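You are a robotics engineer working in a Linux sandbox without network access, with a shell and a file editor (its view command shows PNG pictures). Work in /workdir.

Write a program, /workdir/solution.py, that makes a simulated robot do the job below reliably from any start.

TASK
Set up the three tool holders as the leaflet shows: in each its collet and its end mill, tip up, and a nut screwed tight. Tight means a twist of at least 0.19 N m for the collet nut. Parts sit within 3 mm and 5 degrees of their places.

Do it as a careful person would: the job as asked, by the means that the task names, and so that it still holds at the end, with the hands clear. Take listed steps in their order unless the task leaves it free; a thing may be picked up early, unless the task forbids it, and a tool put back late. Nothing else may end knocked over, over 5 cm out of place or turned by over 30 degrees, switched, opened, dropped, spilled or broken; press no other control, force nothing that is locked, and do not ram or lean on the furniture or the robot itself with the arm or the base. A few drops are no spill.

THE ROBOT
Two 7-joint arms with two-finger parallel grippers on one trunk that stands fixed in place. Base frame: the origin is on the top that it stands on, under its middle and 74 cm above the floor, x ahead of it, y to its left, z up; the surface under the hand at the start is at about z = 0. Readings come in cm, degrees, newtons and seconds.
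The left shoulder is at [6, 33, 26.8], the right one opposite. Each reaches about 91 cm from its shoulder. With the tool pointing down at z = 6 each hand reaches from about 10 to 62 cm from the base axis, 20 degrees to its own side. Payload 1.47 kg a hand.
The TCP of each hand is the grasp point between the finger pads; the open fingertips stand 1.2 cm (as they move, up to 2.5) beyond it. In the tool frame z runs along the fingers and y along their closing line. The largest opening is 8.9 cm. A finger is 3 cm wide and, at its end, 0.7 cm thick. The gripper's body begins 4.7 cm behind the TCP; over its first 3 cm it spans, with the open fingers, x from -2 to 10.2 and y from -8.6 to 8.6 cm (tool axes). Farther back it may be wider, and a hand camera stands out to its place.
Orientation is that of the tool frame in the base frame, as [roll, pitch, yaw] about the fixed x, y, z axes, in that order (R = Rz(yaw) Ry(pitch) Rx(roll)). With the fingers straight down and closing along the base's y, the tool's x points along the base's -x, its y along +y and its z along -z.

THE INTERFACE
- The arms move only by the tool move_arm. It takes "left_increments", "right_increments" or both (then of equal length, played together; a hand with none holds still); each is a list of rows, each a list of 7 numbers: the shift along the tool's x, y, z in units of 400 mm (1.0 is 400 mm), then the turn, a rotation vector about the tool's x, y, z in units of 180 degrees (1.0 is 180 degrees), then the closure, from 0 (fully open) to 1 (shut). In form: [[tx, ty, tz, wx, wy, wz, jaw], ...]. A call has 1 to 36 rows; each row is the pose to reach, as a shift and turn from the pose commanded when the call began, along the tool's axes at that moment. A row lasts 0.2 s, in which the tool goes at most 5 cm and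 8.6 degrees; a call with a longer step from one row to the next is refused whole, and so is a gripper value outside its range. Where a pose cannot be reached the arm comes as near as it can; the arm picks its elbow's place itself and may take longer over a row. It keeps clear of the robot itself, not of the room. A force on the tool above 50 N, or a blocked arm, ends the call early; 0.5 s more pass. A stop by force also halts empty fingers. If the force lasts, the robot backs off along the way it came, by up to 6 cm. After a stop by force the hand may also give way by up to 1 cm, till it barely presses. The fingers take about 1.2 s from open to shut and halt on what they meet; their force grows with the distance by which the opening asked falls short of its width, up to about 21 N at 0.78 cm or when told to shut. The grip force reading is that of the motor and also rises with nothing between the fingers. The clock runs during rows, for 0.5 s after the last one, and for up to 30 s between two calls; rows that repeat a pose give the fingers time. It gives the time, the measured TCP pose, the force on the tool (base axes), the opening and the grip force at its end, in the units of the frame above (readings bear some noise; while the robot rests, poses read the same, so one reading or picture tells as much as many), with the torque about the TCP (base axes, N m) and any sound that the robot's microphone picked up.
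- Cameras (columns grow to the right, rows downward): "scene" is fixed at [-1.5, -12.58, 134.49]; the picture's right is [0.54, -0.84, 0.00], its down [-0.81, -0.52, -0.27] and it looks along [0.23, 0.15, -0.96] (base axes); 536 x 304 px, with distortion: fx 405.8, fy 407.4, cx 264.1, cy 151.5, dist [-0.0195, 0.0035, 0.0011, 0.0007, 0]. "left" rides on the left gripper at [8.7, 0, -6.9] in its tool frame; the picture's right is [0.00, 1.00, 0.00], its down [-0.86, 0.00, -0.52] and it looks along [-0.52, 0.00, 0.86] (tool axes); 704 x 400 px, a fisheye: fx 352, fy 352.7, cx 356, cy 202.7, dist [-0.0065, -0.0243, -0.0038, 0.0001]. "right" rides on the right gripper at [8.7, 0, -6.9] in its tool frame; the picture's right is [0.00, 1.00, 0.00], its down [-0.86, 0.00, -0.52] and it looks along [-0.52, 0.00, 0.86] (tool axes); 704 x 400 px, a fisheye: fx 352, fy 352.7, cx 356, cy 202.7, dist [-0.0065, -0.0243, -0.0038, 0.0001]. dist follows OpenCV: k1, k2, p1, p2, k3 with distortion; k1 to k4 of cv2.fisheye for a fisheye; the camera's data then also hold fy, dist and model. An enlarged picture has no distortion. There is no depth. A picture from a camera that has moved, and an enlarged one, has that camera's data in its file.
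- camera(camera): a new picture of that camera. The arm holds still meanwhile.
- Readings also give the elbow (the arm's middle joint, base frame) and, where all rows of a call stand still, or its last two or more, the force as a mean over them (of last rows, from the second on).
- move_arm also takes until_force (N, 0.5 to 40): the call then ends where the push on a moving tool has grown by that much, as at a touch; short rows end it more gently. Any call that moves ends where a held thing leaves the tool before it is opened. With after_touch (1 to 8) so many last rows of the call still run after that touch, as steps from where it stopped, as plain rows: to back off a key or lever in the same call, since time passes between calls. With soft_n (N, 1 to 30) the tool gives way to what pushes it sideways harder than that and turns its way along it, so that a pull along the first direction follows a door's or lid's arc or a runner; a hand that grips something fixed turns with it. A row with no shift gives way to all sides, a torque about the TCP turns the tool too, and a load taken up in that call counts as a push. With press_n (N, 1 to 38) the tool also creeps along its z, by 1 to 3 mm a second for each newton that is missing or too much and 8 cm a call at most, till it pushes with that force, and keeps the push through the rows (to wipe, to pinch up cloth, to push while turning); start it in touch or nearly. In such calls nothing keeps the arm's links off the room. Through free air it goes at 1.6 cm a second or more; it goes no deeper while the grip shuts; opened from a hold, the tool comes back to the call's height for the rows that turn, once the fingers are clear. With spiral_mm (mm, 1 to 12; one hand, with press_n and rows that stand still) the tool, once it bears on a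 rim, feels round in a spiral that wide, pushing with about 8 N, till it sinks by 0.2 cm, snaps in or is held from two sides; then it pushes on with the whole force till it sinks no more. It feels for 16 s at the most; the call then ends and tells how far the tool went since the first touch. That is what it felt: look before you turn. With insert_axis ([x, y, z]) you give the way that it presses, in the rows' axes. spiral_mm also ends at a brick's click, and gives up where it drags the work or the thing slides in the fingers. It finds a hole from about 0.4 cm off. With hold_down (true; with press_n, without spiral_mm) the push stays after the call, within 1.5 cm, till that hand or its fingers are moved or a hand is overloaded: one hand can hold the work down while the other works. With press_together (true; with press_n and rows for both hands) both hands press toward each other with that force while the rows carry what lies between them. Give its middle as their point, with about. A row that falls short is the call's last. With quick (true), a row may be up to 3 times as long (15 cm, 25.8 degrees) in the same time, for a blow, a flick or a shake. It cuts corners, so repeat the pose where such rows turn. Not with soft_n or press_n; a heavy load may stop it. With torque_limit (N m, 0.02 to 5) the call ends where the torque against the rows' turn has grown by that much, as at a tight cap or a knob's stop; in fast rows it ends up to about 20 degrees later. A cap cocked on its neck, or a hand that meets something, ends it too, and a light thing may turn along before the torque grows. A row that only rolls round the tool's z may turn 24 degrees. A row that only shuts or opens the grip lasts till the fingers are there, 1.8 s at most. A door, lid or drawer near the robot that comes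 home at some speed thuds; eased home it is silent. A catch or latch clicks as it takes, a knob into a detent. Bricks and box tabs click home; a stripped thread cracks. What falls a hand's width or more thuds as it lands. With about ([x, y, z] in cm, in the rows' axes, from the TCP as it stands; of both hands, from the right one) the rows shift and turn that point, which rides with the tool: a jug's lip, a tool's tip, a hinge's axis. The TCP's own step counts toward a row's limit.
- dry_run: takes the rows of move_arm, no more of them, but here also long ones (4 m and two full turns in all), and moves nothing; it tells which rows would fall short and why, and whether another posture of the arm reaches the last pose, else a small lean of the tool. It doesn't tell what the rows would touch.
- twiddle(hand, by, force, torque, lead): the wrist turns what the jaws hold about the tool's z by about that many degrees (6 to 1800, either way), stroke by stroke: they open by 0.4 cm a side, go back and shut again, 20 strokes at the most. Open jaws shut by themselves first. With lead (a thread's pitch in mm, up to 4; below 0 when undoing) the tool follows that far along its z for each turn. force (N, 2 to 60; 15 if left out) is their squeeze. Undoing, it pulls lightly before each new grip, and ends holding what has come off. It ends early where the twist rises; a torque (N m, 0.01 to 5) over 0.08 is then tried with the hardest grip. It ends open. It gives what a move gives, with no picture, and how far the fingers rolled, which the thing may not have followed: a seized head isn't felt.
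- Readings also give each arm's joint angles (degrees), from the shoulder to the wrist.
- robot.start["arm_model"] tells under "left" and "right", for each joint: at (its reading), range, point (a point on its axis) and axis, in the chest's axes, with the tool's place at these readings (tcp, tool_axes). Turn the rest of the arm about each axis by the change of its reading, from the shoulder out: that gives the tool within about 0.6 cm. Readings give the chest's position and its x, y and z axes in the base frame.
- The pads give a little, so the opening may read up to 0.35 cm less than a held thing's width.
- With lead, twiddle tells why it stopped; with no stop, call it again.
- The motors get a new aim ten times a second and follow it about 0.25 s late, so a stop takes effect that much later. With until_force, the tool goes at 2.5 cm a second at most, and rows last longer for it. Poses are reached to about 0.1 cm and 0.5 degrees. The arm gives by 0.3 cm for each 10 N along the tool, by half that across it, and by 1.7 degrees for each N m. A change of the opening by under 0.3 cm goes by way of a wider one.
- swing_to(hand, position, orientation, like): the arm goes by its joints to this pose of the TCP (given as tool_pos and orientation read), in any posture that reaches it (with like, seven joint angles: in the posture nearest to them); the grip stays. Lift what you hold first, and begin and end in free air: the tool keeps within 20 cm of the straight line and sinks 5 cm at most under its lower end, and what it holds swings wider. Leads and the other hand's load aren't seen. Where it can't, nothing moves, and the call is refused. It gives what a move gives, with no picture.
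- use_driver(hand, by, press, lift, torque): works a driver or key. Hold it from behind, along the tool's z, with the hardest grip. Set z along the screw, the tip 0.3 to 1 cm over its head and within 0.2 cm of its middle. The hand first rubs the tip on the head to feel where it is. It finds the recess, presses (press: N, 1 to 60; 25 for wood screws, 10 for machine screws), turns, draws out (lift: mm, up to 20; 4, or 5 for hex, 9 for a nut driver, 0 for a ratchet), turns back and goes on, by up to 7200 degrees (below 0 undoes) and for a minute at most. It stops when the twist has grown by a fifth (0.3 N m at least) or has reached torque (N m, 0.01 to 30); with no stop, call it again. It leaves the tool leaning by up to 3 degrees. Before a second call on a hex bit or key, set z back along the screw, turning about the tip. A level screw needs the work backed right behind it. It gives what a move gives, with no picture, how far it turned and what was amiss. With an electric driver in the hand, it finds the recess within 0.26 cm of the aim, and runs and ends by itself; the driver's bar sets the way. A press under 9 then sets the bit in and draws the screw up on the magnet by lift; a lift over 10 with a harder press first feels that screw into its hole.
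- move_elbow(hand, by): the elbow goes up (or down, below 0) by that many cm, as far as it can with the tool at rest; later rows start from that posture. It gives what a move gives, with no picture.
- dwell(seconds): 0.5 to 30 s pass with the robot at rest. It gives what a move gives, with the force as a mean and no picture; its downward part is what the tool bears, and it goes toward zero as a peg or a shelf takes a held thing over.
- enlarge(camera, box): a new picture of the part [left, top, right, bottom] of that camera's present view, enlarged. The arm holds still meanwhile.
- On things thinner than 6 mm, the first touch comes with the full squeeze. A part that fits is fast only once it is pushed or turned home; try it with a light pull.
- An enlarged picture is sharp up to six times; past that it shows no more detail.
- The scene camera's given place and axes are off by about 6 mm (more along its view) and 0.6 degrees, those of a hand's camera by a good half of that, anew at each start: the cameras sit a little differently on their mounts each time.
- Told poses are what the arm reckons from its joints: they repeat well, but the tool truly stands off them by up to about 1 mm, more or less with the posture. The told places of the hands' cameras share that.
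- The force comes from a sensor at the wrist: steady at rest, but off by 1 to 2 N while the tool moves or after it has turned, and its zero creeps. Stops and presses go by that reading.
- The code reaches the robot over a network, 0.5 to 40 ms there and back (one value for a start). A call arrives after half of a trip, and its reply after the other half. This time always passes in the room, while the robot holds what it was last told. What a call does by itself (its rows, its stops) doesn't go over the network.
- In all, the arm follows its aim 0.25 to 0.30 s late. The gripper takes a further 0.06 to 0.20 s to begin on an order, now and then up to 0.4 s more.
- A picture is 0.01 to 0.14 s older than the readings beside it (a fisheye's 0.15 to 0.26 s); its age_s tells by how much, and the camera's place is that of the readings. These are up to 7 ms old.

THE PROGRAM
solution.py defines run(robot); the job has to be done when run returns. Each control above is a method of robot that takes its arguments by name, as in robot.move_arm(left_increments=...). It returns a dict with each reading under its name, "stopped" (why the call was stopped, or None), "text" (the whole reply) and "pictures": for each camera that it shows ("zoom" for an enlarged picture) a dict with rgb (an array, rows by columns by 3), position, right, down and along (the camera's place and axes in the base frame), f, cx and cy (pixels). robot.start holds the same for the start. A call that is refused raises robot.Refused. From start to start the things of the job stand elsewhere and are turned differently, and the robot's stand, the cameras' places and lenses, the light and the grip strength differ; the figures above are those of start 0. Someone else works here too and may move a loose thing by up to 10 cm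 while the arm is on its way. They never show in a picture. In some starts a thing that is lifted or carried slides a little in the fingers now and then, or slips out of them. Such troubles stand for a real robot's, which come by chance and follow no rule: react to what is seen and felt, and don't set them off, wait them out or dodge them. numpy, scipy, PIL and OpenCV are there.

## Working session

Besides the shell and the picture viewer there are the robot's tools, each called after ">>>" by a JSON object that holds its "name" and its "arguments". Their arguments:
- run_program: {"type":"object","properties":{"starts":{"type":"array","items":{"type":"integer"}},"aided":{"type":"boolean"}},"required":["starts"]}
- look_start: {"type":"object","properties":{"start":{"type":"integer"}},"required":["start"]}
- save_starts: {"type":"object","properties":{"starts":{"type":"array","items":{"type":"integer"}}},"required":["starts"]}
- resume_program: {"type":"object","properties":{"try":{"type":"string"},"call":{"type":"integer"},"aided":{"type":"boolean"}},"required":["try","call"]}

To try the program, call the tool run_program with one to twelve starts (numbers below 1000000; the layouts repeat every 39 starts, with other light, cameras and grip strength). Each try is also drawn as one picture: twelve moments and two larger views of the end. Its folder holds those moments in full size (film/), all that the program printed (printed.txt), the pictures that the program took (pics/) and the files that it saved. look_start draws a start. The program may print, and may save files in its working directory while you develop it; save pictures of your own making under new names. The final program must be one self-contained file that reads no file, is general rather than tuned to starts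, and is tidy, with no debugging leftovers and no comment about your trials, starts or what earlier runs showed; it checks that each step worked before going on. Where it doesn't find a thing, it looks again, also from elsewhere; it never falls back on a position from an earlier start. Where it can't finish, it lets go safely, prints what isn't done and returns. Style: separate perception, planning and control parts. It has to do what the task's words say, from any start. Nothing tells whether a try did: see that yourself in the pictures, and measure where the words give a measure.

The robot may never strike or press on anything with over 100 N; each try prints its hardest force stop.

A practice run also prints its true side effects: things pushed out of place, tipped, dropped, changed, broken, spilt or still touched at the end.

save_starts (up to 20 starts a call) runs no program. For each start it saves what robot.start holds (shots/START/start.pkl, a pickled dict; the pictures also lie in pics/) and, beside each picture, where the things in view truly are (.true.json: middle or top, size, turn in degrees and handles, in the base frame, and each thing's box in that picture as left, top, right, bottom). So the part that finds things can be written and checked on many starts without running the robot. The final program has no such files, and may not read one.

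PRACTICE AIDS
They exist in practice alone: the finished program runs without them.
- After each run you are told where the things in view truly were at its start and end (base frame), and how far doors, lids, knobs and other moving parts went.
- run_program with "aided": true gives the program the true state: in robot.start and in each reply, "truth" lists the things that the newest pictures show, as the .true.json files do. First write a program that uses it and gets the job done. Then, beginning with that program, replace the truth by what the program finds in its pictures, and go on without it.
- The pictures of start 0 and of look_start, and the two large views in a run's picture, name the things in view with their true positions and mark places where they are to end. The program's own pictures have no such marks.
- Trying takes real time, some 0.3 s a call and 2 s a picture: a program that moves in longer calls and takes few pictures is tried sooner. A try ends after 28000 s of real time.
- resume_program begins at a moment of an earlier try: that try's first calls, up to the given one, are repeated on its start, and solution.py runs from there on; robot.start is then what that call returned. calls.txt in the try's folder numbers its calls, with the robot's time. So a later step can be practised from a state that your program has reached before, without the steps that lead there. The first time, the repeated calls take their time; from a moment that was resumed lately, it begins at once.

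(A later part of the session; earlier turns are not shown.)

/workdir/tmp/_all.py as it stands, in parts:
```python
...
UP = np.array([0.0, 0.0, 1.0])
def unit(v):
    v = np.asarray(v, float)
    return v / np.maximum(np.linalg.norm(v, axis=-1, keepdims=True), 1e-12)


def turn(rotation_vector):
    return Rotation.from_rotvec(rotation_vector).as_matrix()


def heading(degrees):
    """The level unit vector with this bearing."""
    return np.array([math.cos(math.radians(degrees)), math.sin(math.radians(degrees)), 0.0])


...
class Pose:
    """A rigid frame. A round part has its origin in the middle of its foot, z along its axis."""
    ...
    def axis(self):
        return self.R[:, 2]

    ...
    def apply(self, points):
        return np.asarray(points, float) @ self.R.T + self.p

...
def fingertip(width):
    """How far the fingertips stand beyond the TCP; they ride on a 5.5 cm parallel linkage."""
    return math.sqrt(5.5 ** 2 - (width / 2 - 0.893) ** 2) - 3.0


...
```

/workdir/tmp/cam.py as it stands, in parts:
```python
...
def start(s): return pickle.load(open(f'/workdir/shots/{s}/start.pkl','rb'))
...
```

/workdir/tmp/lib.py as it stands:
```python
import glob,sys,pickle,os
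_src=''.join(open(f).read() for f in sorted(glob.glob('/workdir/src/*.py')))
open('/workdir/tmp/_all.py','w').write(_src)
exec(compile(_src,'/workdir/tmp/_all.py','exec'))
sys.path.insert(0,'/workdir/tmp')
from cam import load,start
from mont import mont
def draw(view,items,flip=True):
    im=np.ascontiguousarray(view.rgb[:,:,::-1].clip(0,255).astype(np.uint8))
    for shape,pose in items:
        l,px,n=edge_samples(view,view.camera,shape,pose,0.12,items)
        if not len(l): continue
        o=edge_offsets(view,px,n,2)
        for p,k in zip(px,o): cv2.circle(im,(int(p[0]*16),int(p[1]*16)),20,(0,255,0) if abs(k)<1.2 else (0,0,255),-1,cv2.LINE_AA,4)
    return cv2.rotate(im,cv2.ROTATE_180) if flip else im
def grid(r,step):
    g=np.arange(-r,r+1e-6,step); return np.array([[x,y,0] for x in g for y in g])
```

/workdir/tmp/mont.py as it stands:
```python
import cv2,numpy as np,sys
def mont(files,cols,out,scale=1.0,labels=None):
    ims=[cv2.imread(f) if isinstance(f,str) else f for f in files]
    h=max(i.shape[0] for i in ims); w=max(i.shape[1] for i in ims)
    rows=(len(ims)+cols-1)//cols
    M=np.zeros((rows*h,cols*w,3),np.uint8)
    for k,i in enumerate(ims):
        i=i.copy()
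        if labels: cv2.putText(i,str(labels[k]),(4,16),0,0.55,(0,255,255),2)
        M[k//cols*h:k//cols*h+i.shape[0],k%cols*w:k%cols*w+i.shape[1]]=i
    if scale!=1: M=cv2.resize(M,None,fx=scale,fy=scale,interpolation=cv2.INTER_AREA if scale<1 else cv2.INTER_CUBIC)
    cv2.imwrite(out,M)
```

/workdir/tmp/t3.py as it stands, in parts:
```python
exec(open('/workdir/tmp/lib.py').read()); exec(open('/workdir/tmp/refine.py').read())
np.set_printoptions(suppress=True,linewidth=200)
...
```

View /workdir/tmp/a.png

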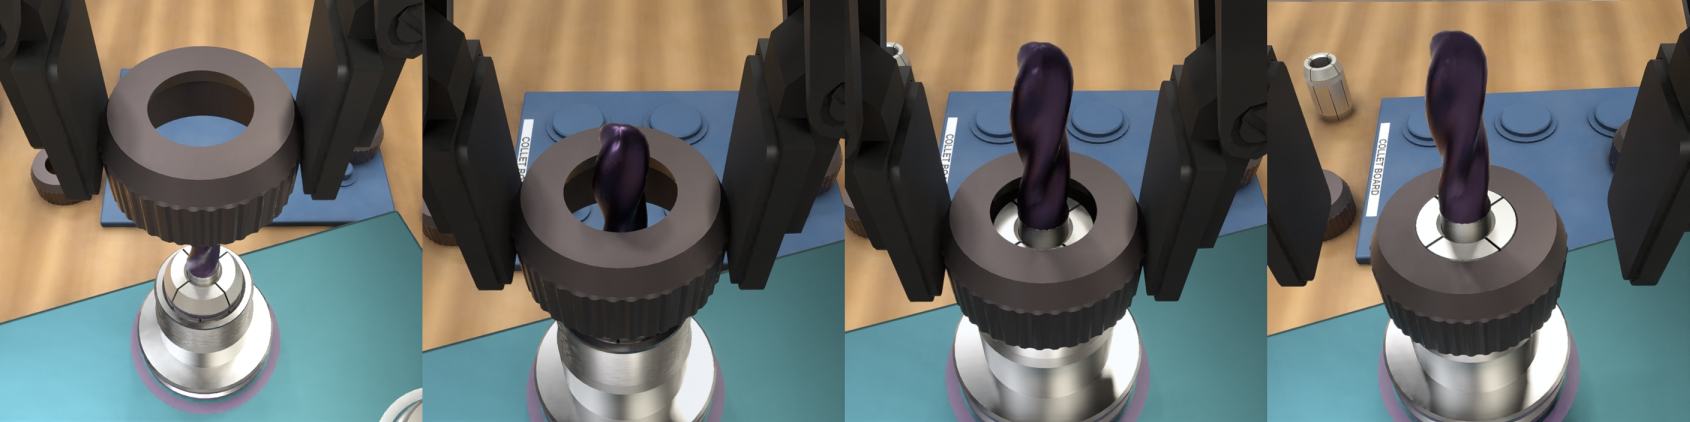

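```bash
cd /workdir; cat > src/f_arm.py <<'E'


# ======================================================================================
# Planning: the arms and what they must keep clear of
# ======================================================================================

def hand_points(width):
    """Points on the outside of the gripper and its camera, in the tool frame."""
    tip, half, points = fingertip(width), width / 2, []
    for side in (-1, 1):
        points += [(x, side * (half + y), tip - z) for x in (-1.6, -0.5, 0.5, 1.6) for y in (0, 0.7) for z in (0, 1.3, 2.6, 4)]
        points += [(x, side * (half + 1.35), tip - z) for x in (-0.9, 0.9) for z in (0.7, 2, 3.3)]
        points += [(x, side * (half + y), tip - z) for x in (-1.3, 0, 1.3) for y, z in ((2.1, 4.2), (3.4, 5.4))]
        points += [(0, side * min(8.6, half + 5), z) for z in (-4.5, -6.5)]
        points += [(x * k, side * y, z) for x, z in ((2.3, -4.7), (3.0, -8), (3.5, -11), (3.8, -15))
                   for k, y in ((-1, 1.7), (-0.9, 5), (0, 5.3), (0.9, 5), (1, 1.7))]
        points += [(x, side * 1.4, z) for x, z in ((9.0, -6.0), (10, -7.3), (10.9, -8.6), (7.1, -7.2), (8.9, -9.9), (5.3, -9.6))]
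        points += [(x, side * 2.0, z) for x, z in ((-5.8, -7.4), (-3.8, -7.4), (-5.8, -12))]
    return np.array(points)


def segment_distance(points, a, b):
    """Distance from points (n, m, 3) to the segments a-b, each (3) or (n, 3)."""
    a, along = np.atleast_2d(a)[:, None], np.atleast_2d(b - a)[:, None]
    share = np.clip(((points - a) * along).sum(-1) / (along ** 2).sum(-1), 0, 1)
    return np.linalg.norm(points - a - share[..., None] * along, axis=-1)


@dataclass(frozen=True)
class Solid:
    """An upright obstacle: a box with rounded corners, whose -x side may lean back by slope."""
    centre: np.ndarray
    top: float
    half: tuple = (0.0, 0.0)
    radius: float = 0.0
    yaw: float = 0.0
    slope: float = 0.0

    def distance(self, points):
        ahead, aside = heading(self.yaw), heading(self.yaw + 90)
        x, y, z = (points - self.centre) @ ahead, (points - self.centre) @ aside, points[..., 2]
        front = (self.slope * z - self.half[0] - x) / math.hypot(1, self.slope)
        dx, dy = np.maximum(front, x - self.half[0]), np.abs(y) - self.half[1]
        level = np.hypot(np.maximum(dx, 0), np.maximum(dy, 0)) + np.minimum(np.maximum(dx, dy), 0) - self.radius
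        above = z - self.top
        return np.hypot(np.maximum(level, 0), np.maximum(above, 0)) + np.minimum(np.maximum(level, above), 0)


MAST = [(np.array([5.5, 0, 9.5]), np.array([-8.0, 0, 9.5]), 3.2), (np.array([-1.0, 0, 0]), np.array([-1.0, 0, 4.0]), 5.0),
        (np.array([-1.5, 0, 11.0]), np.array([-16.5, 0, 74.0]), 3.0)]
SHELF_FRONT, SHELF_UNDERSIDE = 27.0, 65.5


class Room:
    """Everything that one arm must keep clear of: the bench, the shelf, solids and capsules."""

    def __init__(self, solids, capsules=()):
        self.solids, self.capsules = list(solids), list(capsules) + MAST

    def distance(self, points):
        """Distance from points (n, m, 3) to the nearest obstacle other than the bench top."""
        nearest = np.maximum(SHELF_FRONT - points[..., 0], SHELF_UNDERSIDE - points[..., 2])
        low, high = points.min((0, 1)), points.max((0, 1))
        for solid in self.solids:
            reach = math.hypot(*solid.half) + solid.radius + 4.0
            if low[2] < solid.top + 8 and (low - reach < solid.centre)[:2].all() and (solid.centre < high + reach)[:2].all():
                nearest = np.minimum(nearest, solid.distance(points))
        for a, b, radius in self.capsules:
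            nearest = np.minimum(nearest, segment_distance(points, a, b) - radius)
        return nearest

    def clearance(self, poses, points):
        """Least clearance of tool-frame points at each pose. The bench top is well known, so it counts less."""
        placed = np.stack([pose.apply(points) for pose in poses])
        return np.minimum(self.distance(placed), 4 * placed[..., 2]).min(1)


class Arm:
    """Kinematics and bulk of one arm; joint angles come in radians, as rows of arrays (n, 7)."""

    def __init__(self, start, side):
        model = start["arm_model"][side]
        chest = Pose(np.array(start["chest position"], float), np.array(start["chest axes"], float).T)
        self.zero, self.limits = np.radians(model["at"]), np.radians(model["range"])
        self.points, self.axes = chest.apply(model["point"]), unit(np.array(model["axis"]) @ chest.R.T)
        self.tool = chest * Pose(np.array(model["tcp"]), Rotation.from_matrix(np.array(model["tool_axes"]).T).as_matrix())
        self.shoulder = self.points[0]

    def forward(self, q):
        """Tool positions and rotations, and each joint's point and axis."""
        q = np.atleast_2d(q)
        R, t, points, axes = np.broadcast_to(np.eye(3), (len(q), 3, 3)), np.zeros((len(q), 3)), [], []
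        for i in range(7):
            points.append(R @ self.points[i] + t)
            axes.append(R @ self.axes[i])
            cross, angle = np.cross(np.eye(3), self.axes[i]), (q[:, i] - self.zero[i])[:, None, None]
            R = R @ (np.eye(3) + np.sin(angle) * cross + (1 - np.cos(angle)) * (cross @ cross))
            t = points[-1] - R @ self.points[i]
        return R @ self.tool.p + t, R @ self.tool.R, np.stack(points, 1), np.stack(axes, 1)

    def pose(self, q):
        p, R, _, _ = self.forward(q)
        return Pose(p[0], R[0])

    def solve(self, p, R, q, steps, keep_in_range=False):
        """Least-motion steps from q toward tool poses, as the robot takes them. Returns q and what is missing."""
        q = np.array(np.atleast_2d(q))
        for _ in range(steps):
            now, turned, points, axes = self.forward(q)
            miss = np.c_[(p - now) / 30, Rotation.from_matrix(R @ turned.transpose(0, 2, 1)).as_rotvec()]
            slopes = np.concatenate([np.cross(axes, now[:, None] - points) / 30, axes], 2)
            change = (slopes @ np.linalg.solve(slopes.transpose(0, 2, 1) @ slopes + 1e-4 * np.eye(6), miss[..., None]))[..., 0]
            q += change * np.minimum(1, 0.4 / (np.abs(change).max(1, keepdims=True) + 1e-9))
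            if keep_in_range:
                q[:, 6] = (q[:, 6] + math.pi) % (2 * math.pi) - math.pi
                q = np.clip(q, *self.limits.T)
        return q, 30 * np.linalg.norm(miss, axis=1)

    def slack(self, q):
        """Degrees left to the nearest joint limit."""
        return np.degrees(np.minimum(q - self.limits[:, 0], self.limits[:, 1] - q).min(-1))

    def capsules(self, q):
        """Column, shoulder, upper arm, forearm, wrist and hand, as (one end, other end, radius)."""
        p, R, points, axes = self.forward(q)
        foot, knuckle = points[:, 0] * [1, 1, 0], p - 24.7 * R[..., 2]
        return [(foot, points[:, 0], 5.3), (points[:, 1] - 6 * axes[:, 1], points[:, 1] + 6 * axes[:, 1], 5.0),
                (points[:, 1], points[:, 3], 6.5), (points[:, 3], points[:, 4], 6.0),
                (points[:, 5] - 4 * axes[:, 5], points[:, 5] + 4 * axes[:, 5], 4.8),
                (knuckle, p - 15 * R[..., 2], 4.3), (p - 15 * R[..., 2], p - 4 * R[..., 2], 10.5)]

    def clearance(self, q, room, tool_points):
        """Least clearance of the links from the room, and of the hand and wrist from the arm's own root."""
        p, R, _, _ = self.forward(q)
        capsules, least = self.capsules(q), np.full(len(p), np.inf)
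        hand = tool_points @ R.transpose(0, 2, 1) + p[:, None]
        bodies = [(a[:, None] + (b - a)[:, None] * np.linspace(0, 1, count)[:, None], radius)
                  for (a, b, radius), count in zip(capsules[2:6], (5, 7, 3, 4))]
        for points, radius in bodies:
            least = np.minimum(least, np.minimum(room.distance(points), points[..., 2]).min(1) - radius)
        for points, radius in bodies[2:] + [(hand, 0.0)]:
            for a, b, thickness in capsules[:3]:
                least = np.minimum(least, segment_distance(points, a, b).min(1) - thickness - radius)
        return least
E
cat > tmp/t4.py <<'E'
exec(open('/workdir/tmp/lib.py').read())
import time
np.set_printoptions(suppress=True,linewidth=200,precision=1)
st=start(0); A=Arm(st,'left')
def tool(yaw,pitch=0): return turn(UP*math.radians(yaw))@turn([0,-math.radians(pitch),0])@np.diag([-1.,1,-1])
room=Room([Solid(np.array([29.,31,0]),1.8,(11,8.5))][:0])
rng=np.random.default_rng(0)
for r in (10,11.5,13,15,17,20):
    out=[]
    for pitch in (0,10,-10,20,-20,30,40):
        yaws=np.arange(0,360,15); N=30
        R=np.repeat(np.array([tool(y,pitch) for y in yaws]),N,0); p=np.array([6+r,33,.7])-2.26*R[...,2]
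        q0=rng.uniform([-100,-110,-170,120,-175,-90,-170],[100,60,170,180,175,170,170],(len(R),7))
        t=time.time(); q,e=A.solve(p,R,np.radians(q0),40,True)
        c=A.clearance(q,room,hand_points(6.5)); hz=(hand_points(6.5)@R.transpose(0,2,1)+p[:,None])[...,2].min(1)
        el=A.forward(q)[2][:,3,2]
        ok=(e<.05)&(A.slack(q)>3)&(hz>0)&(el>22); c=np.where(ok,np.minimum(c,3),-9)-np.abs(q[:,4])*.01-np.abs(q[:,2])*.01
        k=c.argmax(); print(r,pitch,'n',(c>.5).sum(),'best',c[k].round(1),'yaw',yaws[k//N],np.degrees(q[k]).round(0),round(time.time()-t,2))
E
python3 tmp/t4.py
```

```text
10 0 n 0 best -1.1 yaw 135 [ 24. -16. -16. 173. 168. -23. 154.] 0.2
10 10 n 2 best 0.6 yaw 225 [ -21.   -3.    2.  166. -170.  -27. -163.] 0.19
10 -10 n 0 best 0.4 yaw 45 [ -22.   -3.    3.  166. -170.  -27.   17.] 0.18
10 20 n 18 best 2.8 yaw 180 [ -34.   12.   37.  156.  169.  -35. -166.] 0.18
10 -20 n 11 best 0.6 yaw 300 [ 32.   7.   3. 161. 163. -32.  -9.] 0.19
10 30 n 90 best 3.0 yaw 180 [  1. -17.  -1. 174.  -1.  53.   0.] 0.19
10 40 n 0 best -9.0 yaw 180 [  2.  -3.  -2. 165.  -0.  58.   0.] 0.2
11.5 0 n 0 best 0.3 yaw 135 [ 26. -13. -19. 170. 169. -22. 153.] 0.2
11.5 10 n 6 best 1.1 yaw 240 [   5.   -3.  -26.  165. -169.  -26. -152.] 0.18
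11.5 -10 n 4 best 1.4 yaw 45 [  10.   -1.  -26.  163. -171.  -27.   20.] 0.17
11.5 20 n 29 best 3.0 yaw 180 [ -27.   14.   30.  153.  171.  -36. -168.] 0.18
11.5 -20 n 12 best 2.0 yaw 300 [  3.   9.  32. 159. 156. -34.  -2.] 0.17
11.5 30 n 118 best 3.0 yaw 165 [  6. -14.   2. 172.  -4.  52.  -4.] 0.17
11.5 40 n 0 best -9.0 yaw 210 [-20.  -2.   4. 164.  10.  58.   5.] 0.17
13 0 n 6 best 1.8 yaw 135 [ 29. -10. -24. 167. 169. -22. 151.] 0.17
13 10 n 39 best 3.0 yaw 225 [ -42.    1.   26.  160. -170.  -28. -159.] 0.17
13 -10 n 20 best 2.5 yaw 45 [ -33.    1.   18.  160. -170.  -28.   20.] 0.17
13 20 n 66 best 3.0 yaw 180 [ -3. -24.   4. 177.   2.  47.  -1.] 0.17
13 -20 n 55 best 3.0 yaw 60 [ -29.   10.   -2.  156. -161.  -33.   12.] 0.17
13 30 n 138 best 3.0 yaw 180 [ -9. -11.   9. 168.   2.  52.  -2.] 0.17
13 40 n 0 best -9.0 yaw 180 [ 175. -116.   -2.  158.    1.  169. -175.] 0.18
15 0 n 26 best 3.0 yaw 240 [  34.   -6.  -30.  163.  172.  -22. -108.] 0.18
15 10 n 60 best 3.0 yaw 240 [ -14.    2.   -4.  158. -165.  -28. -152.] 0.17
15 -10 n 47 best 3.0 yaw 300 [ 19.   2.   0. 158. 166. -28. -28.] 0.17
15 20 n 127 best 3.0 yaw 180 [  3. -19.  -4. 174.  -2.  46.   1.] 0.18
15 -20 n 114 best 3.0 yaw 30 [  -1.  -21.  -11.  175.    4.   45. -163.] 0.17
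15 30 n 169 best 3.0 yaw 180 [ -4.  -7.   4. 165.   1.  52.  -1.] 0.17
15 40 n 0 best -9.0 yaw 165 [  4.   4.   3. 156.  -6.  60.  -3.] 0.17
17 0 n 43 best 2.7 yaw 30 [-118.    4.  122.  160.  171.  -23.   42.] 0.17
17 10 n 77 best 3.0 yaw 315 [ -34.   -8.    5.  168. -148.  -20. -104.] 0.17
17 -10 n 68 best 3.0 yaw 225 [ 32.  -8.  -3. 168. 149. -20. -77.] 0.18
17 20 n 144 best 3.0 yaw 180 [ -9. -15.  10. 170.   4.  45.  -3.] 0.18
17 -20 n 143 best 3.0 yaw 345 [ -5. -15.  11. 170.  -1.  44. 171.] 0.18
17 30 n 182 best 3.0 yaw 180 [  4.  -4.  -4. 161.  -0.  53.   0.] 0.18
17 40 n 0 best -9.0 yaw 165 [  4.   7.   3. 152.  -6.  61.  -3.] 0.19
20 0 n 77 best 3.0 yaw 240 [103. -51. -84. 164. 108. -54. -37.] 0.19
20 10 n 160 best 3.0 yaw 195 [  4. -19.  -7. 174.  -0.  35.  13.] 0.18
20 -10 n 164 best 3.0 yaw 345 [  1. -19.   1. 174.  -4.  35. 170.] 0.19
20 20 n 192 best 3.0 yaw 180 [  4.  -9.  -4. 164.  -1.  45.   1.] 0.19
20 -20 n 172 best 3.0 yaw 30 [ -10.  -10.    3.  166.   12.   44. -167.] 0.19
20 30 n 208 best 3.0 yaw 195 [ -0.   1.  -5. 155.   6.  54.   5.] 0.19
20 40 n 0 best -9.0 yaw 165 [  3.  11.   4. 146.  -7.  63.  -3.] 0.18
```

```bash
cd /workdir; ls -la . src tmp | head -120; cat src/a_geo.py src/b_dims.py
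```

```text
.:
total 56
drwxr-xr-x  8 agent agent  4096 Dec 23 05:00 .
drwxr-xr-x 22 root  root   4096 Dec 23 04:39 ..
drwxr-xr-x  2 agent agent  4096 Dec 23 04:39 pics
drwxr-xr-x 10 agent agent  4096 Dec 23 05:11 runs
drwxr-xr-x 42 agent agent  4096 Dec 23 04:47 shots
-rw-r--r--  1 agent agent 21931 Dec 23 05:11 solution.py
drwxr-xr-x  2 agent agent  4096 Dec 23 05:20 src
drwxr-xr-x  3 agent agent  4096 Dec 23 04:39 start0
drwxr-xr-x  2 agent agent  4096 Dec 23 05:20 tmp

src:
total 40
drwxr-xr-x 2 agent agent  4096 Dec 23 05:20 .
drwxr-xr-x 8 agent agent  4096 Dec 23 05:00 ..
-rw-r--r-- 1 agent agent  2587 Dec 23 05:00 a_geo.py
-rw-r--r-- 1 agent agent  1183 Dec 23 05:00 b_dims.py
-rw-r--r-- 1 agent agent 10616 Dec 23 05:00 c_fit.py
-rw-r--r-- 1 agent agent  1003 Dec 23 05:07 c_shapes.py
-rw-r--r-- 1 agent agent  8007 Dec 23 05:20 f_arm.py

tmp:
total 13604
drwxr-xr-x 2 agent agent    4096 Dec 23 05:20 .
drwxr-xr-x 8 agent agent    4096 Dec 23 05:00 ..
-rw-r--r-- 1 agent agent   23396 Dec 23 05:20 _all.py
-rw-r--r-- 1 agent agent  869151 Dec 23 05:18 a.png
-rw-r--r-- 1 agent agent 1473565 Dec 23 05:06 b.png
-rw-r--r-- 1 agent agent    3163 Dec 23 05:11 base.py
-rw-r--r-- 1 agent agent    1313 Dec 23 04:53 cam.py
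-rw-r--r-- 1 agent agent    4100 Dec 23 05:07 exp1.py
-rw-r--r-- 1 agent agent    1567 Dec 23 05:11 exp2.py
-rw-r--r-- 1 agent agent    1812 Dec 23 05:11 expc.py
-rw-r--r-- 1 agent agent     244 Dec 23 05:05 he0.pkl
-rw-r--r-- 1 agent agent    1508 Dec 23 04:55 kin.py
-rw-r--r-- 1 agent agent 2336257 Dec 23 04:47 l0.png
-rw-r--r-- 1 agent agent     844 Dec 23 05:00 lib.py
-rw-r--r-- 1 agent agent 3064445 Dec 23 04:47 m0.png
-rw-r--r-- 1 agent agent 3010173 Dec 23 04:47 m12.png
-rw-r--r-- 1 agent agent 3060374 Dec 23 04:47 m24.png
-rw-r--r-- 1 agent agent    1014 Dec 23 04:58 measure.py
-rw-r--r-- 1 agent agent     625 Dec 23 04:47 mont.py
-rw-r--r-- 1 agent agent    1792 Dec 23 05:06 refine.py
-rw-r--r-- 1 agent agent    1743 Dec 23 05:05 t1.py
-rw-r--r-- 1 agent agent    1739 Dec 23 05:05 t2.py
-rw-r--r-- 1 agent agent    1314 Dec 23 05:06 t3.py
-rw-r--r-- 1 agent agent    1141 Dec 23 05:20 t4.py
-rw-r--r-- 1 agent agent     247 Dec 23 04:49 truth.py
import math
from dataclasses import dataclass, field, replace

import cv2
import numpy as np
from scipy.spatial.transform import Rotation

# ======================================================================================
# Geometry (centimetres; base frame unless a name says otherwise)
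# ======================================================================================

UP = np.array([0.0, 0.0, 1.0])


def unit(v):
    v = np.asarray(v, float)
    return v / np.maximum(np.linalg.norm(v, axis=-1, keepdims=True), 1e-12)


def turn(rotation_vector):
    return Rotation.from_rotvec(rotation_vector).as_matrix()


def heading(degrees):
    """The level unit vector with this bearing."""
    return np.array([math.cos(math.radians(degrees)), math.sin(math.radians(degrees)), 0.0])


def bearing(v):
    return math.degrees(math.atan2(v[1], v[0]))


def angle_between(a, b):
    return math.degrees(math.acos(np.clip(unit(a) @ unit(b), -1.0, 1.0)))


def shortest_turn(a, b):
    """The smallest rotation that takes direction a to direction b."""
    normal = np.cross(unit(a), unit(b))
    if np.linalg.norm(normal) < 1e-9:
        normal = np.cross(a, [0.6, 0.64, 0.48])
    return turn(unit(normal) * math.radians(angle_between(a, b)))


@dataclass(frozen=True)
class Pose:
    """A rigid frame. A round part has its origin in the middle of its foot, z along its axis."""
    p: np.ndarray
    R: np.ndarray = field(default_factory=lambda: np.eye(3))

    @staticmethod
    def along(origin, axis):
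        return Pose(np.asarray(origin, float), shortest_turn(UP, axis))

    @property
    def axis(self):
        return self.R[:, 2]

    @property
    def tilt(self):
        return angle_between(self.axis, UP)

    def __mul__(self, other):
        return Pose(self.p + self.R @ other.p, self.R @ other.R)

    def inverse(self):
        return Pose(-self.R.T @ self.p, self.R.T)

    def apply(self, points):
        return np.asarray(points, float) @ self.R.T + self.p

    def at(self, height):
        """The point that far along the frame's z."""
        return self.p + height * self.axis

    def shifted(self, by):
        return Pose(self.p + by, self.R)

    def nudged(self, change):
        """Shifted by change[:3] and turned by change[3:], both in the frame's own axes."""
        return self * Pose(np.asarray(change[:3], float), turn(change[3:6]))

    def change_to(self, other):
        """The change for which nudged gives the other pose."""
        step = self.inverse() * other
        return np.r_[step.p, Rotation.from_matrix(step.R).as_rotvec()]


# ======================================================================================
# What is known beforehand: the hand and the parts
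# ======================================================================================

PIXEL_ORIGIN = np.array([0.0, 0.0])
CAMERA_MOUNT = Pose(np.array([8.666, 0.0, -6.885]),
                    Rotation.from_matrix([[0, -0.856, -0.517], [1, 0, 0], [0, -0.517, 0.856]]).as_matrix())
FULL_OPENING = 8.88


def fingertip(width):
    """How far the fingertips stand beyond the TCP; they ride on a 5.5 cm parallel linkage."""
    return math.sqrt(5.5 ** 2 - (width / 2 - 0.893) ** 2) - 3.0


def finger_boxes(width):
    """Pads, their backs and the knuckles, as (low, high) corners in the tool frame."""
    tip, boxes = fingertip(width), []
    for half, inner, outer, back, front in ((1.6, 0.0, 0.7, 4.0, 0.0), (0.9, 0.7, 1.35, 4.2, 0.7),
                                            (1.5, 0.5, 2.1, 5.6, 4.0)):
        for side in (-1, 1):
            y = sorted([side * (width / 2 + inner), side * (width / 2 + outer)])
            boxes.append((np.array([-half, y[0], tip - back]), np.array([half, y[1], tip - front])))
    return boxes
```

```bash
cd /workdir; cat src/c_fit.py src/c_shapes.py
```

```text
# ======================================================================================
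# Perception: fitting round parts to the edges in enlarged pictures
# ======================================================================================

class View:
    """An enlarged (pinhole) picture, with the camera's frame as told and as calibrated."""

    def __init__(self, picture, mount_error=np.zeros(6), jaw_width=None):
        self.rgb = np.asarray(picture["rgb"], np.float32)
        self.f = float(picture["f"])
        self.centre = np.array([picture["cx"], picture["cy"]], float) - PIXEL_ORIGIN
        axes = np.stack([picture["right"], picture["down"], picture["along"]], 1)
        self.told = Pose(np.array(picture["position"], float), Rotation.from_matrix(axes).as_matrix())
        self.camera = self.told.nudged(mount_error)
        self.tool = self.told * CAMERA_MOUNT.inverse()
        self.jaw_width = jaw_width
        self.smooth = cv2.GaussianBlur(self.rgb, (0, 0), 0.8)
        self._directions = {}

    def project(self, points, camera=None):
        local = (camera or self.camera).inverse().apply(points)
        return self.centre + self.f * local[..., :2] / np.maximum(local[..., 2:], 1e-3)

    def on_plane(self, pixels, z):
        """Where the rays through these pixels meet the level plane at height z."""
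        rays = (np.asarray(pixels, float) - self.centre) / self.f
        rays = np.concatenate([rays, np.ones(rays.shape[:-1] + (1,))], -1) @ self.camera.R.T
        return self.camera.p + rays * (z - self.camera.p[2]) / np.minimum(rays[..., 2:], -1e-3)

    def scale(self, point):
        """Pixels for each centimetre at that point."""
        return self.f / max((point - self.camera.p) @ self.camera.axis, 1.0)

    def shows(self, points, border=3):
        """Which points are in the picture and not behind the hand's own fingers."""
        pixels = self.project(points)
        seen = ((pixels > border) & (pixels < np.array(self.rgb.shape[1::-1]) - border)).all(-1)
        if self.jaw_width is not None:
            to_tool = self.tool.inverse()
            eye = to_tool.apply(self.camera.p)
            with np.errstate(divide="ignore", invalid="ignore"):
                inverse_ray = 1.0 / (to_tool.apply(points) - eye)
                for low, high in finger_boxes(self.jaw_width):
                    a, b = (low - 0.06 - eye) * inverse_ray, (high + 0.06 - eye) * inverse_ray
                    enter, leave = np.minimum(a, b).max(-1), np.maximum(a, b).min(-1)
                    seen &= ~((enter < leave) & (enter < 1.0) & (leave > 0.0))
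        return seen

    def colours(self, pixels, image=None):
        pixels = np.asarray(pixels, np.float32)
        flat = pixels.reshape(-1, 1, 2) if pixels.ndim < 3 else pixels
        image = self.smooth if image is None else image
        values = cv2.remap(image, flat, None, cv2.INTER_LINEAR, borderMode=cv2.BORDER_REPLICATE)
        return values.reshape(pixels.shape[:-1] + image.shape[2:])

    def directions(self, blur):
        """At each pixel, cosine and sine of twice the edge normal's angle, fading where no edge is."""
        if blur not in self._directions:
            image = cv2.GaussianBlur(np.log(self.rgb + 25.0), (0, 0), max(0.9, blur / 2))
            gx, gy = (cv2.Sobel(image, -1, *order, scale=0.125) for order in ((1, 0), (0, 1)))
            xx, yy, xy = (gx * gx).sum(2), (gy * gy).sum(2), (gx * gy).sum(2)
            floor = (0.03 / max(0.9, blur / 2)) ** 2
            field_ = np.dstack([xx - yy, 2 * xy]) / (xx + yy + floor)[..., None]
            self._directions[blur] = cv2.GaussianBlur(field_, (0, 0), blur * 0.7)
        return self._directions[blur]


class Shape:
    """A body of revolution: its section as (radius, height) corners, and the edges that show."""

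    def __init__(self, section, rings, sides, radius=None):
        self.rings, self.sides = rings, sides
        section = np.array(section, float)
        self.radius, self.low, self.height = section[:, 0].max(), section[:, 1].min(), section[:, 1].max()
        cells = np.zeros((int((self.height - self.low) * 50) + 9, int(self.radius * 50) + 9), np.uint8)
        cv2.fillPoly(cells, [np.round((section - [0, self.low]) * 50 + 4).astype(np.int32)], 1)
        if section[:, 0].min() == 0:
            cells[:, :4] = cells[:, 4:5]
        self._solid = cv2.erode(cells, np.ones((3, 3), np.uint8)) > 0

    def hides(self, points, eye):
        """Which points (in the shape's frame) the body itself hides from the eye."""
        reach = math.hypot(2 * self.radius, self.height - self.low)
        steps = np.linspace(0.04, 1.0, 40) ** 2 * reach + 0.02
        probe = points[:, None] + unit(eye - points)[:, None] * steps[:, None]
        row = np.clip(np.round((probe[..., 2] - self.low) * 50 + 4), 0, self._solid.shape[0] - 1)
        column = np.clip(np.round(np.hypot(probe[..., 0], probe[..., 1]) * 50 + 4), 0, self._solid.shape[1] - 1)
        return self._solid[row.astype(int), column.astype(int)].any(1)

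    def edges(self, eye, spacing):
        """Points and tangents (in the shape's frame) of the edges seen from the eye."""
        points, tangents = [], []
        for r, z in self.rings:
            count = max(16, int(2 * math.pi * r / spacing))
            c, s = np.cos(np.arange(count) * 2 * math.pi / count), np.sin(np.arange(count) * 2 * math.pi / count)
            points.append(np.stack([r * c, r * s, np.full(count, z)], 1))
            tangents.append(np.stack([-s, c, 0 * c], 1))
        distance, facing = math.hypot(eye[0], eye[1]), math.atan2(eye[1], eye[0])
        for (r0, z0), (r1, z1) in self.sides:
            cosine = (r0 + (r1 - r0) / (z1 - z0) * (eye[2] - z0)) / max(distance, 1e-6)
            if abs(cosine) < 0.97:
                count = max(2, int(abs(z1 - z0) / spacing))
                for phi in (facing + math.acos(cosine), facing - math.acos(cosine)):
                    a, b = (np.array([r * math.cos(phi), r * math.sin(phi), z]) for r, z in ((r0, z0), (r1, z1)))
                    points.append(a + (b - a) * ((np.arange(count) + 0.5) / count)[:, None])
                    tangents.append(np.tile(unit(b - a), (count, 1)))
        points, tangents = np.concatenate(points), np.concatenate(tangents)
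        seen = ~self.hides(points, eye)
        return points[seen], tangents[seen]


def edge_samples(view, camera, shape, pose, spacing, in_front=()):
    """The shape's visible edge points: in its own frame, as pixels, and their normals in the picture."""
    local, tangents = shape.edges(pose.inverse().apply(camera.p), spacing)
    points = pose.apply(local)
    seen = view.shows(points)
    for other, where in in_front:
        if other is not shape:
            seen &= ~other.hides(where.inverse().apply(points), where.inverse().apply(camera.p))
    local, points, tangents = local[seen], points[seen], tangents[seen] @ pose.R.T
    pixels = view.project(points, camera)
    along = unit(view.project(points + 0.01 * tangents, camera) - pixels)
    return local, pixels, along[:, ::-1] * [1, -1]


def edge_offsets(view, pixels, normals, reach):
    """Signed distance along each normal to the likeliest edge within reach pixels; NaN where none is."""
    steps = np.arange(-math.ceil(reach) - 2, math.ceil(reach) + 3, dtype=float)
    line = pixels[:, None] + steps[:, None] * normals[:, None]
    aside = 1.5 * (normals[:, ::-1] * [1, -1])[:, None]
    profile = sum(view.colours(line + k * aside) for k in (-1, 0, 1)) / 3
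    slope = np.linalg.norm(profile[:, 2:] - profile[:, :-2], axis=2) / 2
    left, middle, right = slope[:, :-2], slope[:, 1:-1], slope[:, 2:]
    contrast = middle / (profile[:, 2:-2].mean(2) + 40.0)
    peak = (middle >= left) & (middle > right) & (contrast > 0.014)
    worth = np.where(peak, np.minimum(contrast, 0.06) * np.exp(-(steps[2:-2] / reach) ** 2), 0.0)
    rows, best = np.arange(len(pixels)), worth.argmax(1)
    a, b, c = left[rows, best], middle[rows, best], right[rows, best]
    offsets = steps[2:-2][best] + 0.5 * (a - c) / np.minimum(a - 2 * b + c, -1e-6)
    return np.where(worth[rows, best] > 0, offsets, np.nan)


def search_shifts(views, shape, pose, shifts, blur_cm, in_front=()):
    """How well the shape lies on edges for each shift of the pose (1 is everywhere, 0 is chance)."""
    total, count = np.zeros(len(shifts)), 0
    for view in views:
        local, _, normals = edge_samples(view, view.camera, shape, pose, 0.3, in_front)
        if len(local) > 8:
            blur = float(2 ** round(math.log2(max(1.0, blur_cm * view.scale(pose.p)))))
            wanted = np.stack([normals[:, 0] ** 2 - normals[:, 1] ** 2, 2 * normals.prod(1)], 1)
            found = view.colours(view.project(pose.apply(local) + shifts[:, None]), view.directions(blur))
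            total += (found * wanted).sum((1, 2))
            count += len(local)
    return total / max(count, 1)


def fit_edges(layout, leeway, reaches=(8, 5, 3, 2, 2), spacing=0.12, in_front=()):
    """Fit the numbers x (expected near 0, within leeway) so that what layout(x) lists lies on edges.

    layout(x) lists (view, camera, shape, pose). Returns x and the share of edge points that found an edge.
    """
    leeway = np.asarray(leeway, float)
    x, support = np.zeros(len(leeway)), 0.0
    for reach in reaches:
        now = layout(x)
        varied = [layout(x + 1e-4 * step) for step in np.eye(len(x))]
        slopes, offsets = [], []
        for k, (view, camera, shape, pose) in enumerate(now):
            local, pixels, normals = edge_samples(view, camera, shape, pose, spacing, in_front)
            if len(local):
                offsets.append(edge_offsets(view, pixels, normals, reach))
                moved = [view.project(other[k][3].apply(local), other[k][1]) for other in varied]
                slopes.append(np.stack([((m - pixels) * normals).sum(1) / 1e-4 for m in moved], 1))
        if not offsets:
            return x, 0.0
        slopes, offsets = np.concatenate(slopes), np.concatenate(offsets)
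        found = np.isfinite(offsets)
        slopes, offsets, step = slopes[found], offsets[found], np.zeros(len(x))
        for softness in np.geomspace(reach, max(0.6, reach / 4), 5):
            weights = 0.1 / (1 + ((offsets - slopes @ step) / softness) ** 2) ** 2
            normal = slopes.T @ (slopes * weights[:, None]) + np.diag(leeway ** -2)
            step = np.linalg.solve(normal, slopes.T @ (weights * offsets) - x / leeway ** 2)
        x = x + step
        support = float((np.abs(offsets - slopes @ step) < 1.2).sum() / max(len(found), 20))
    return x, support


BLOCK_TOP = 7.4
HOLDER = Shape(
    [(0, 0), (3.0, 0), (3.15, 0.3), (3.15, 1.7), (3.05, 1.8), (2.1, 1.8), (2.1, 3.75), (1.96, 3.8), (1.96, 5.79),
     (1.853, 5.9), (1.625, 5.9), (1.52, 5.79), (1.52, 2.7), (0, 2.7)],
    rings=[(3.708, 0.02), (3.24, 0.02), (3.15, 1.7), (3.05, 1.8), (1.853, 5.9), (1.625, 5.9), (1.52, 5.78)],
    sides=[((1.96, 4.0), (1.96, 5.7))])
NUT = Shape(
    [(2.05, 0), (2.45, 0), (2.49, 0.05), (2.49, 1.65), (2.14, 2.26), (1.226, 2.26), (1.55, 1.7), (2.05, 1.7)],
    rings=[(1.226, 2.26), (2.14, 2.26), (2.45, 0.02)],
    sides=[((2.49, 0.1), (2.49, 1.6)), ((2.48, 1.66), (2.14, 2.26))])


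def collet_shape(bore):
    return Shape(
        [(bore, 0), (1.25, 0), (1.5, 0.7), (1.5, 3.5), (1.2, 4.1), (bore + 0.1, 4.1), (bore, 4.0)],
        rings=[(1.2, 4.1), (bore + 0.1, 4.1), (bore, 4.0), (1.5, 3.5), (1.51, 3.4), (1.51, 3.05), (1.5, 0.7),
               (1.25, 0), (bore, 0)],
        sides=[((1.5, 0.75), (1.5, 3.0)), ((1.5, 3.5), (1.2, 4.1)), ((1.25, 0), (1.5, 0.7))])
```

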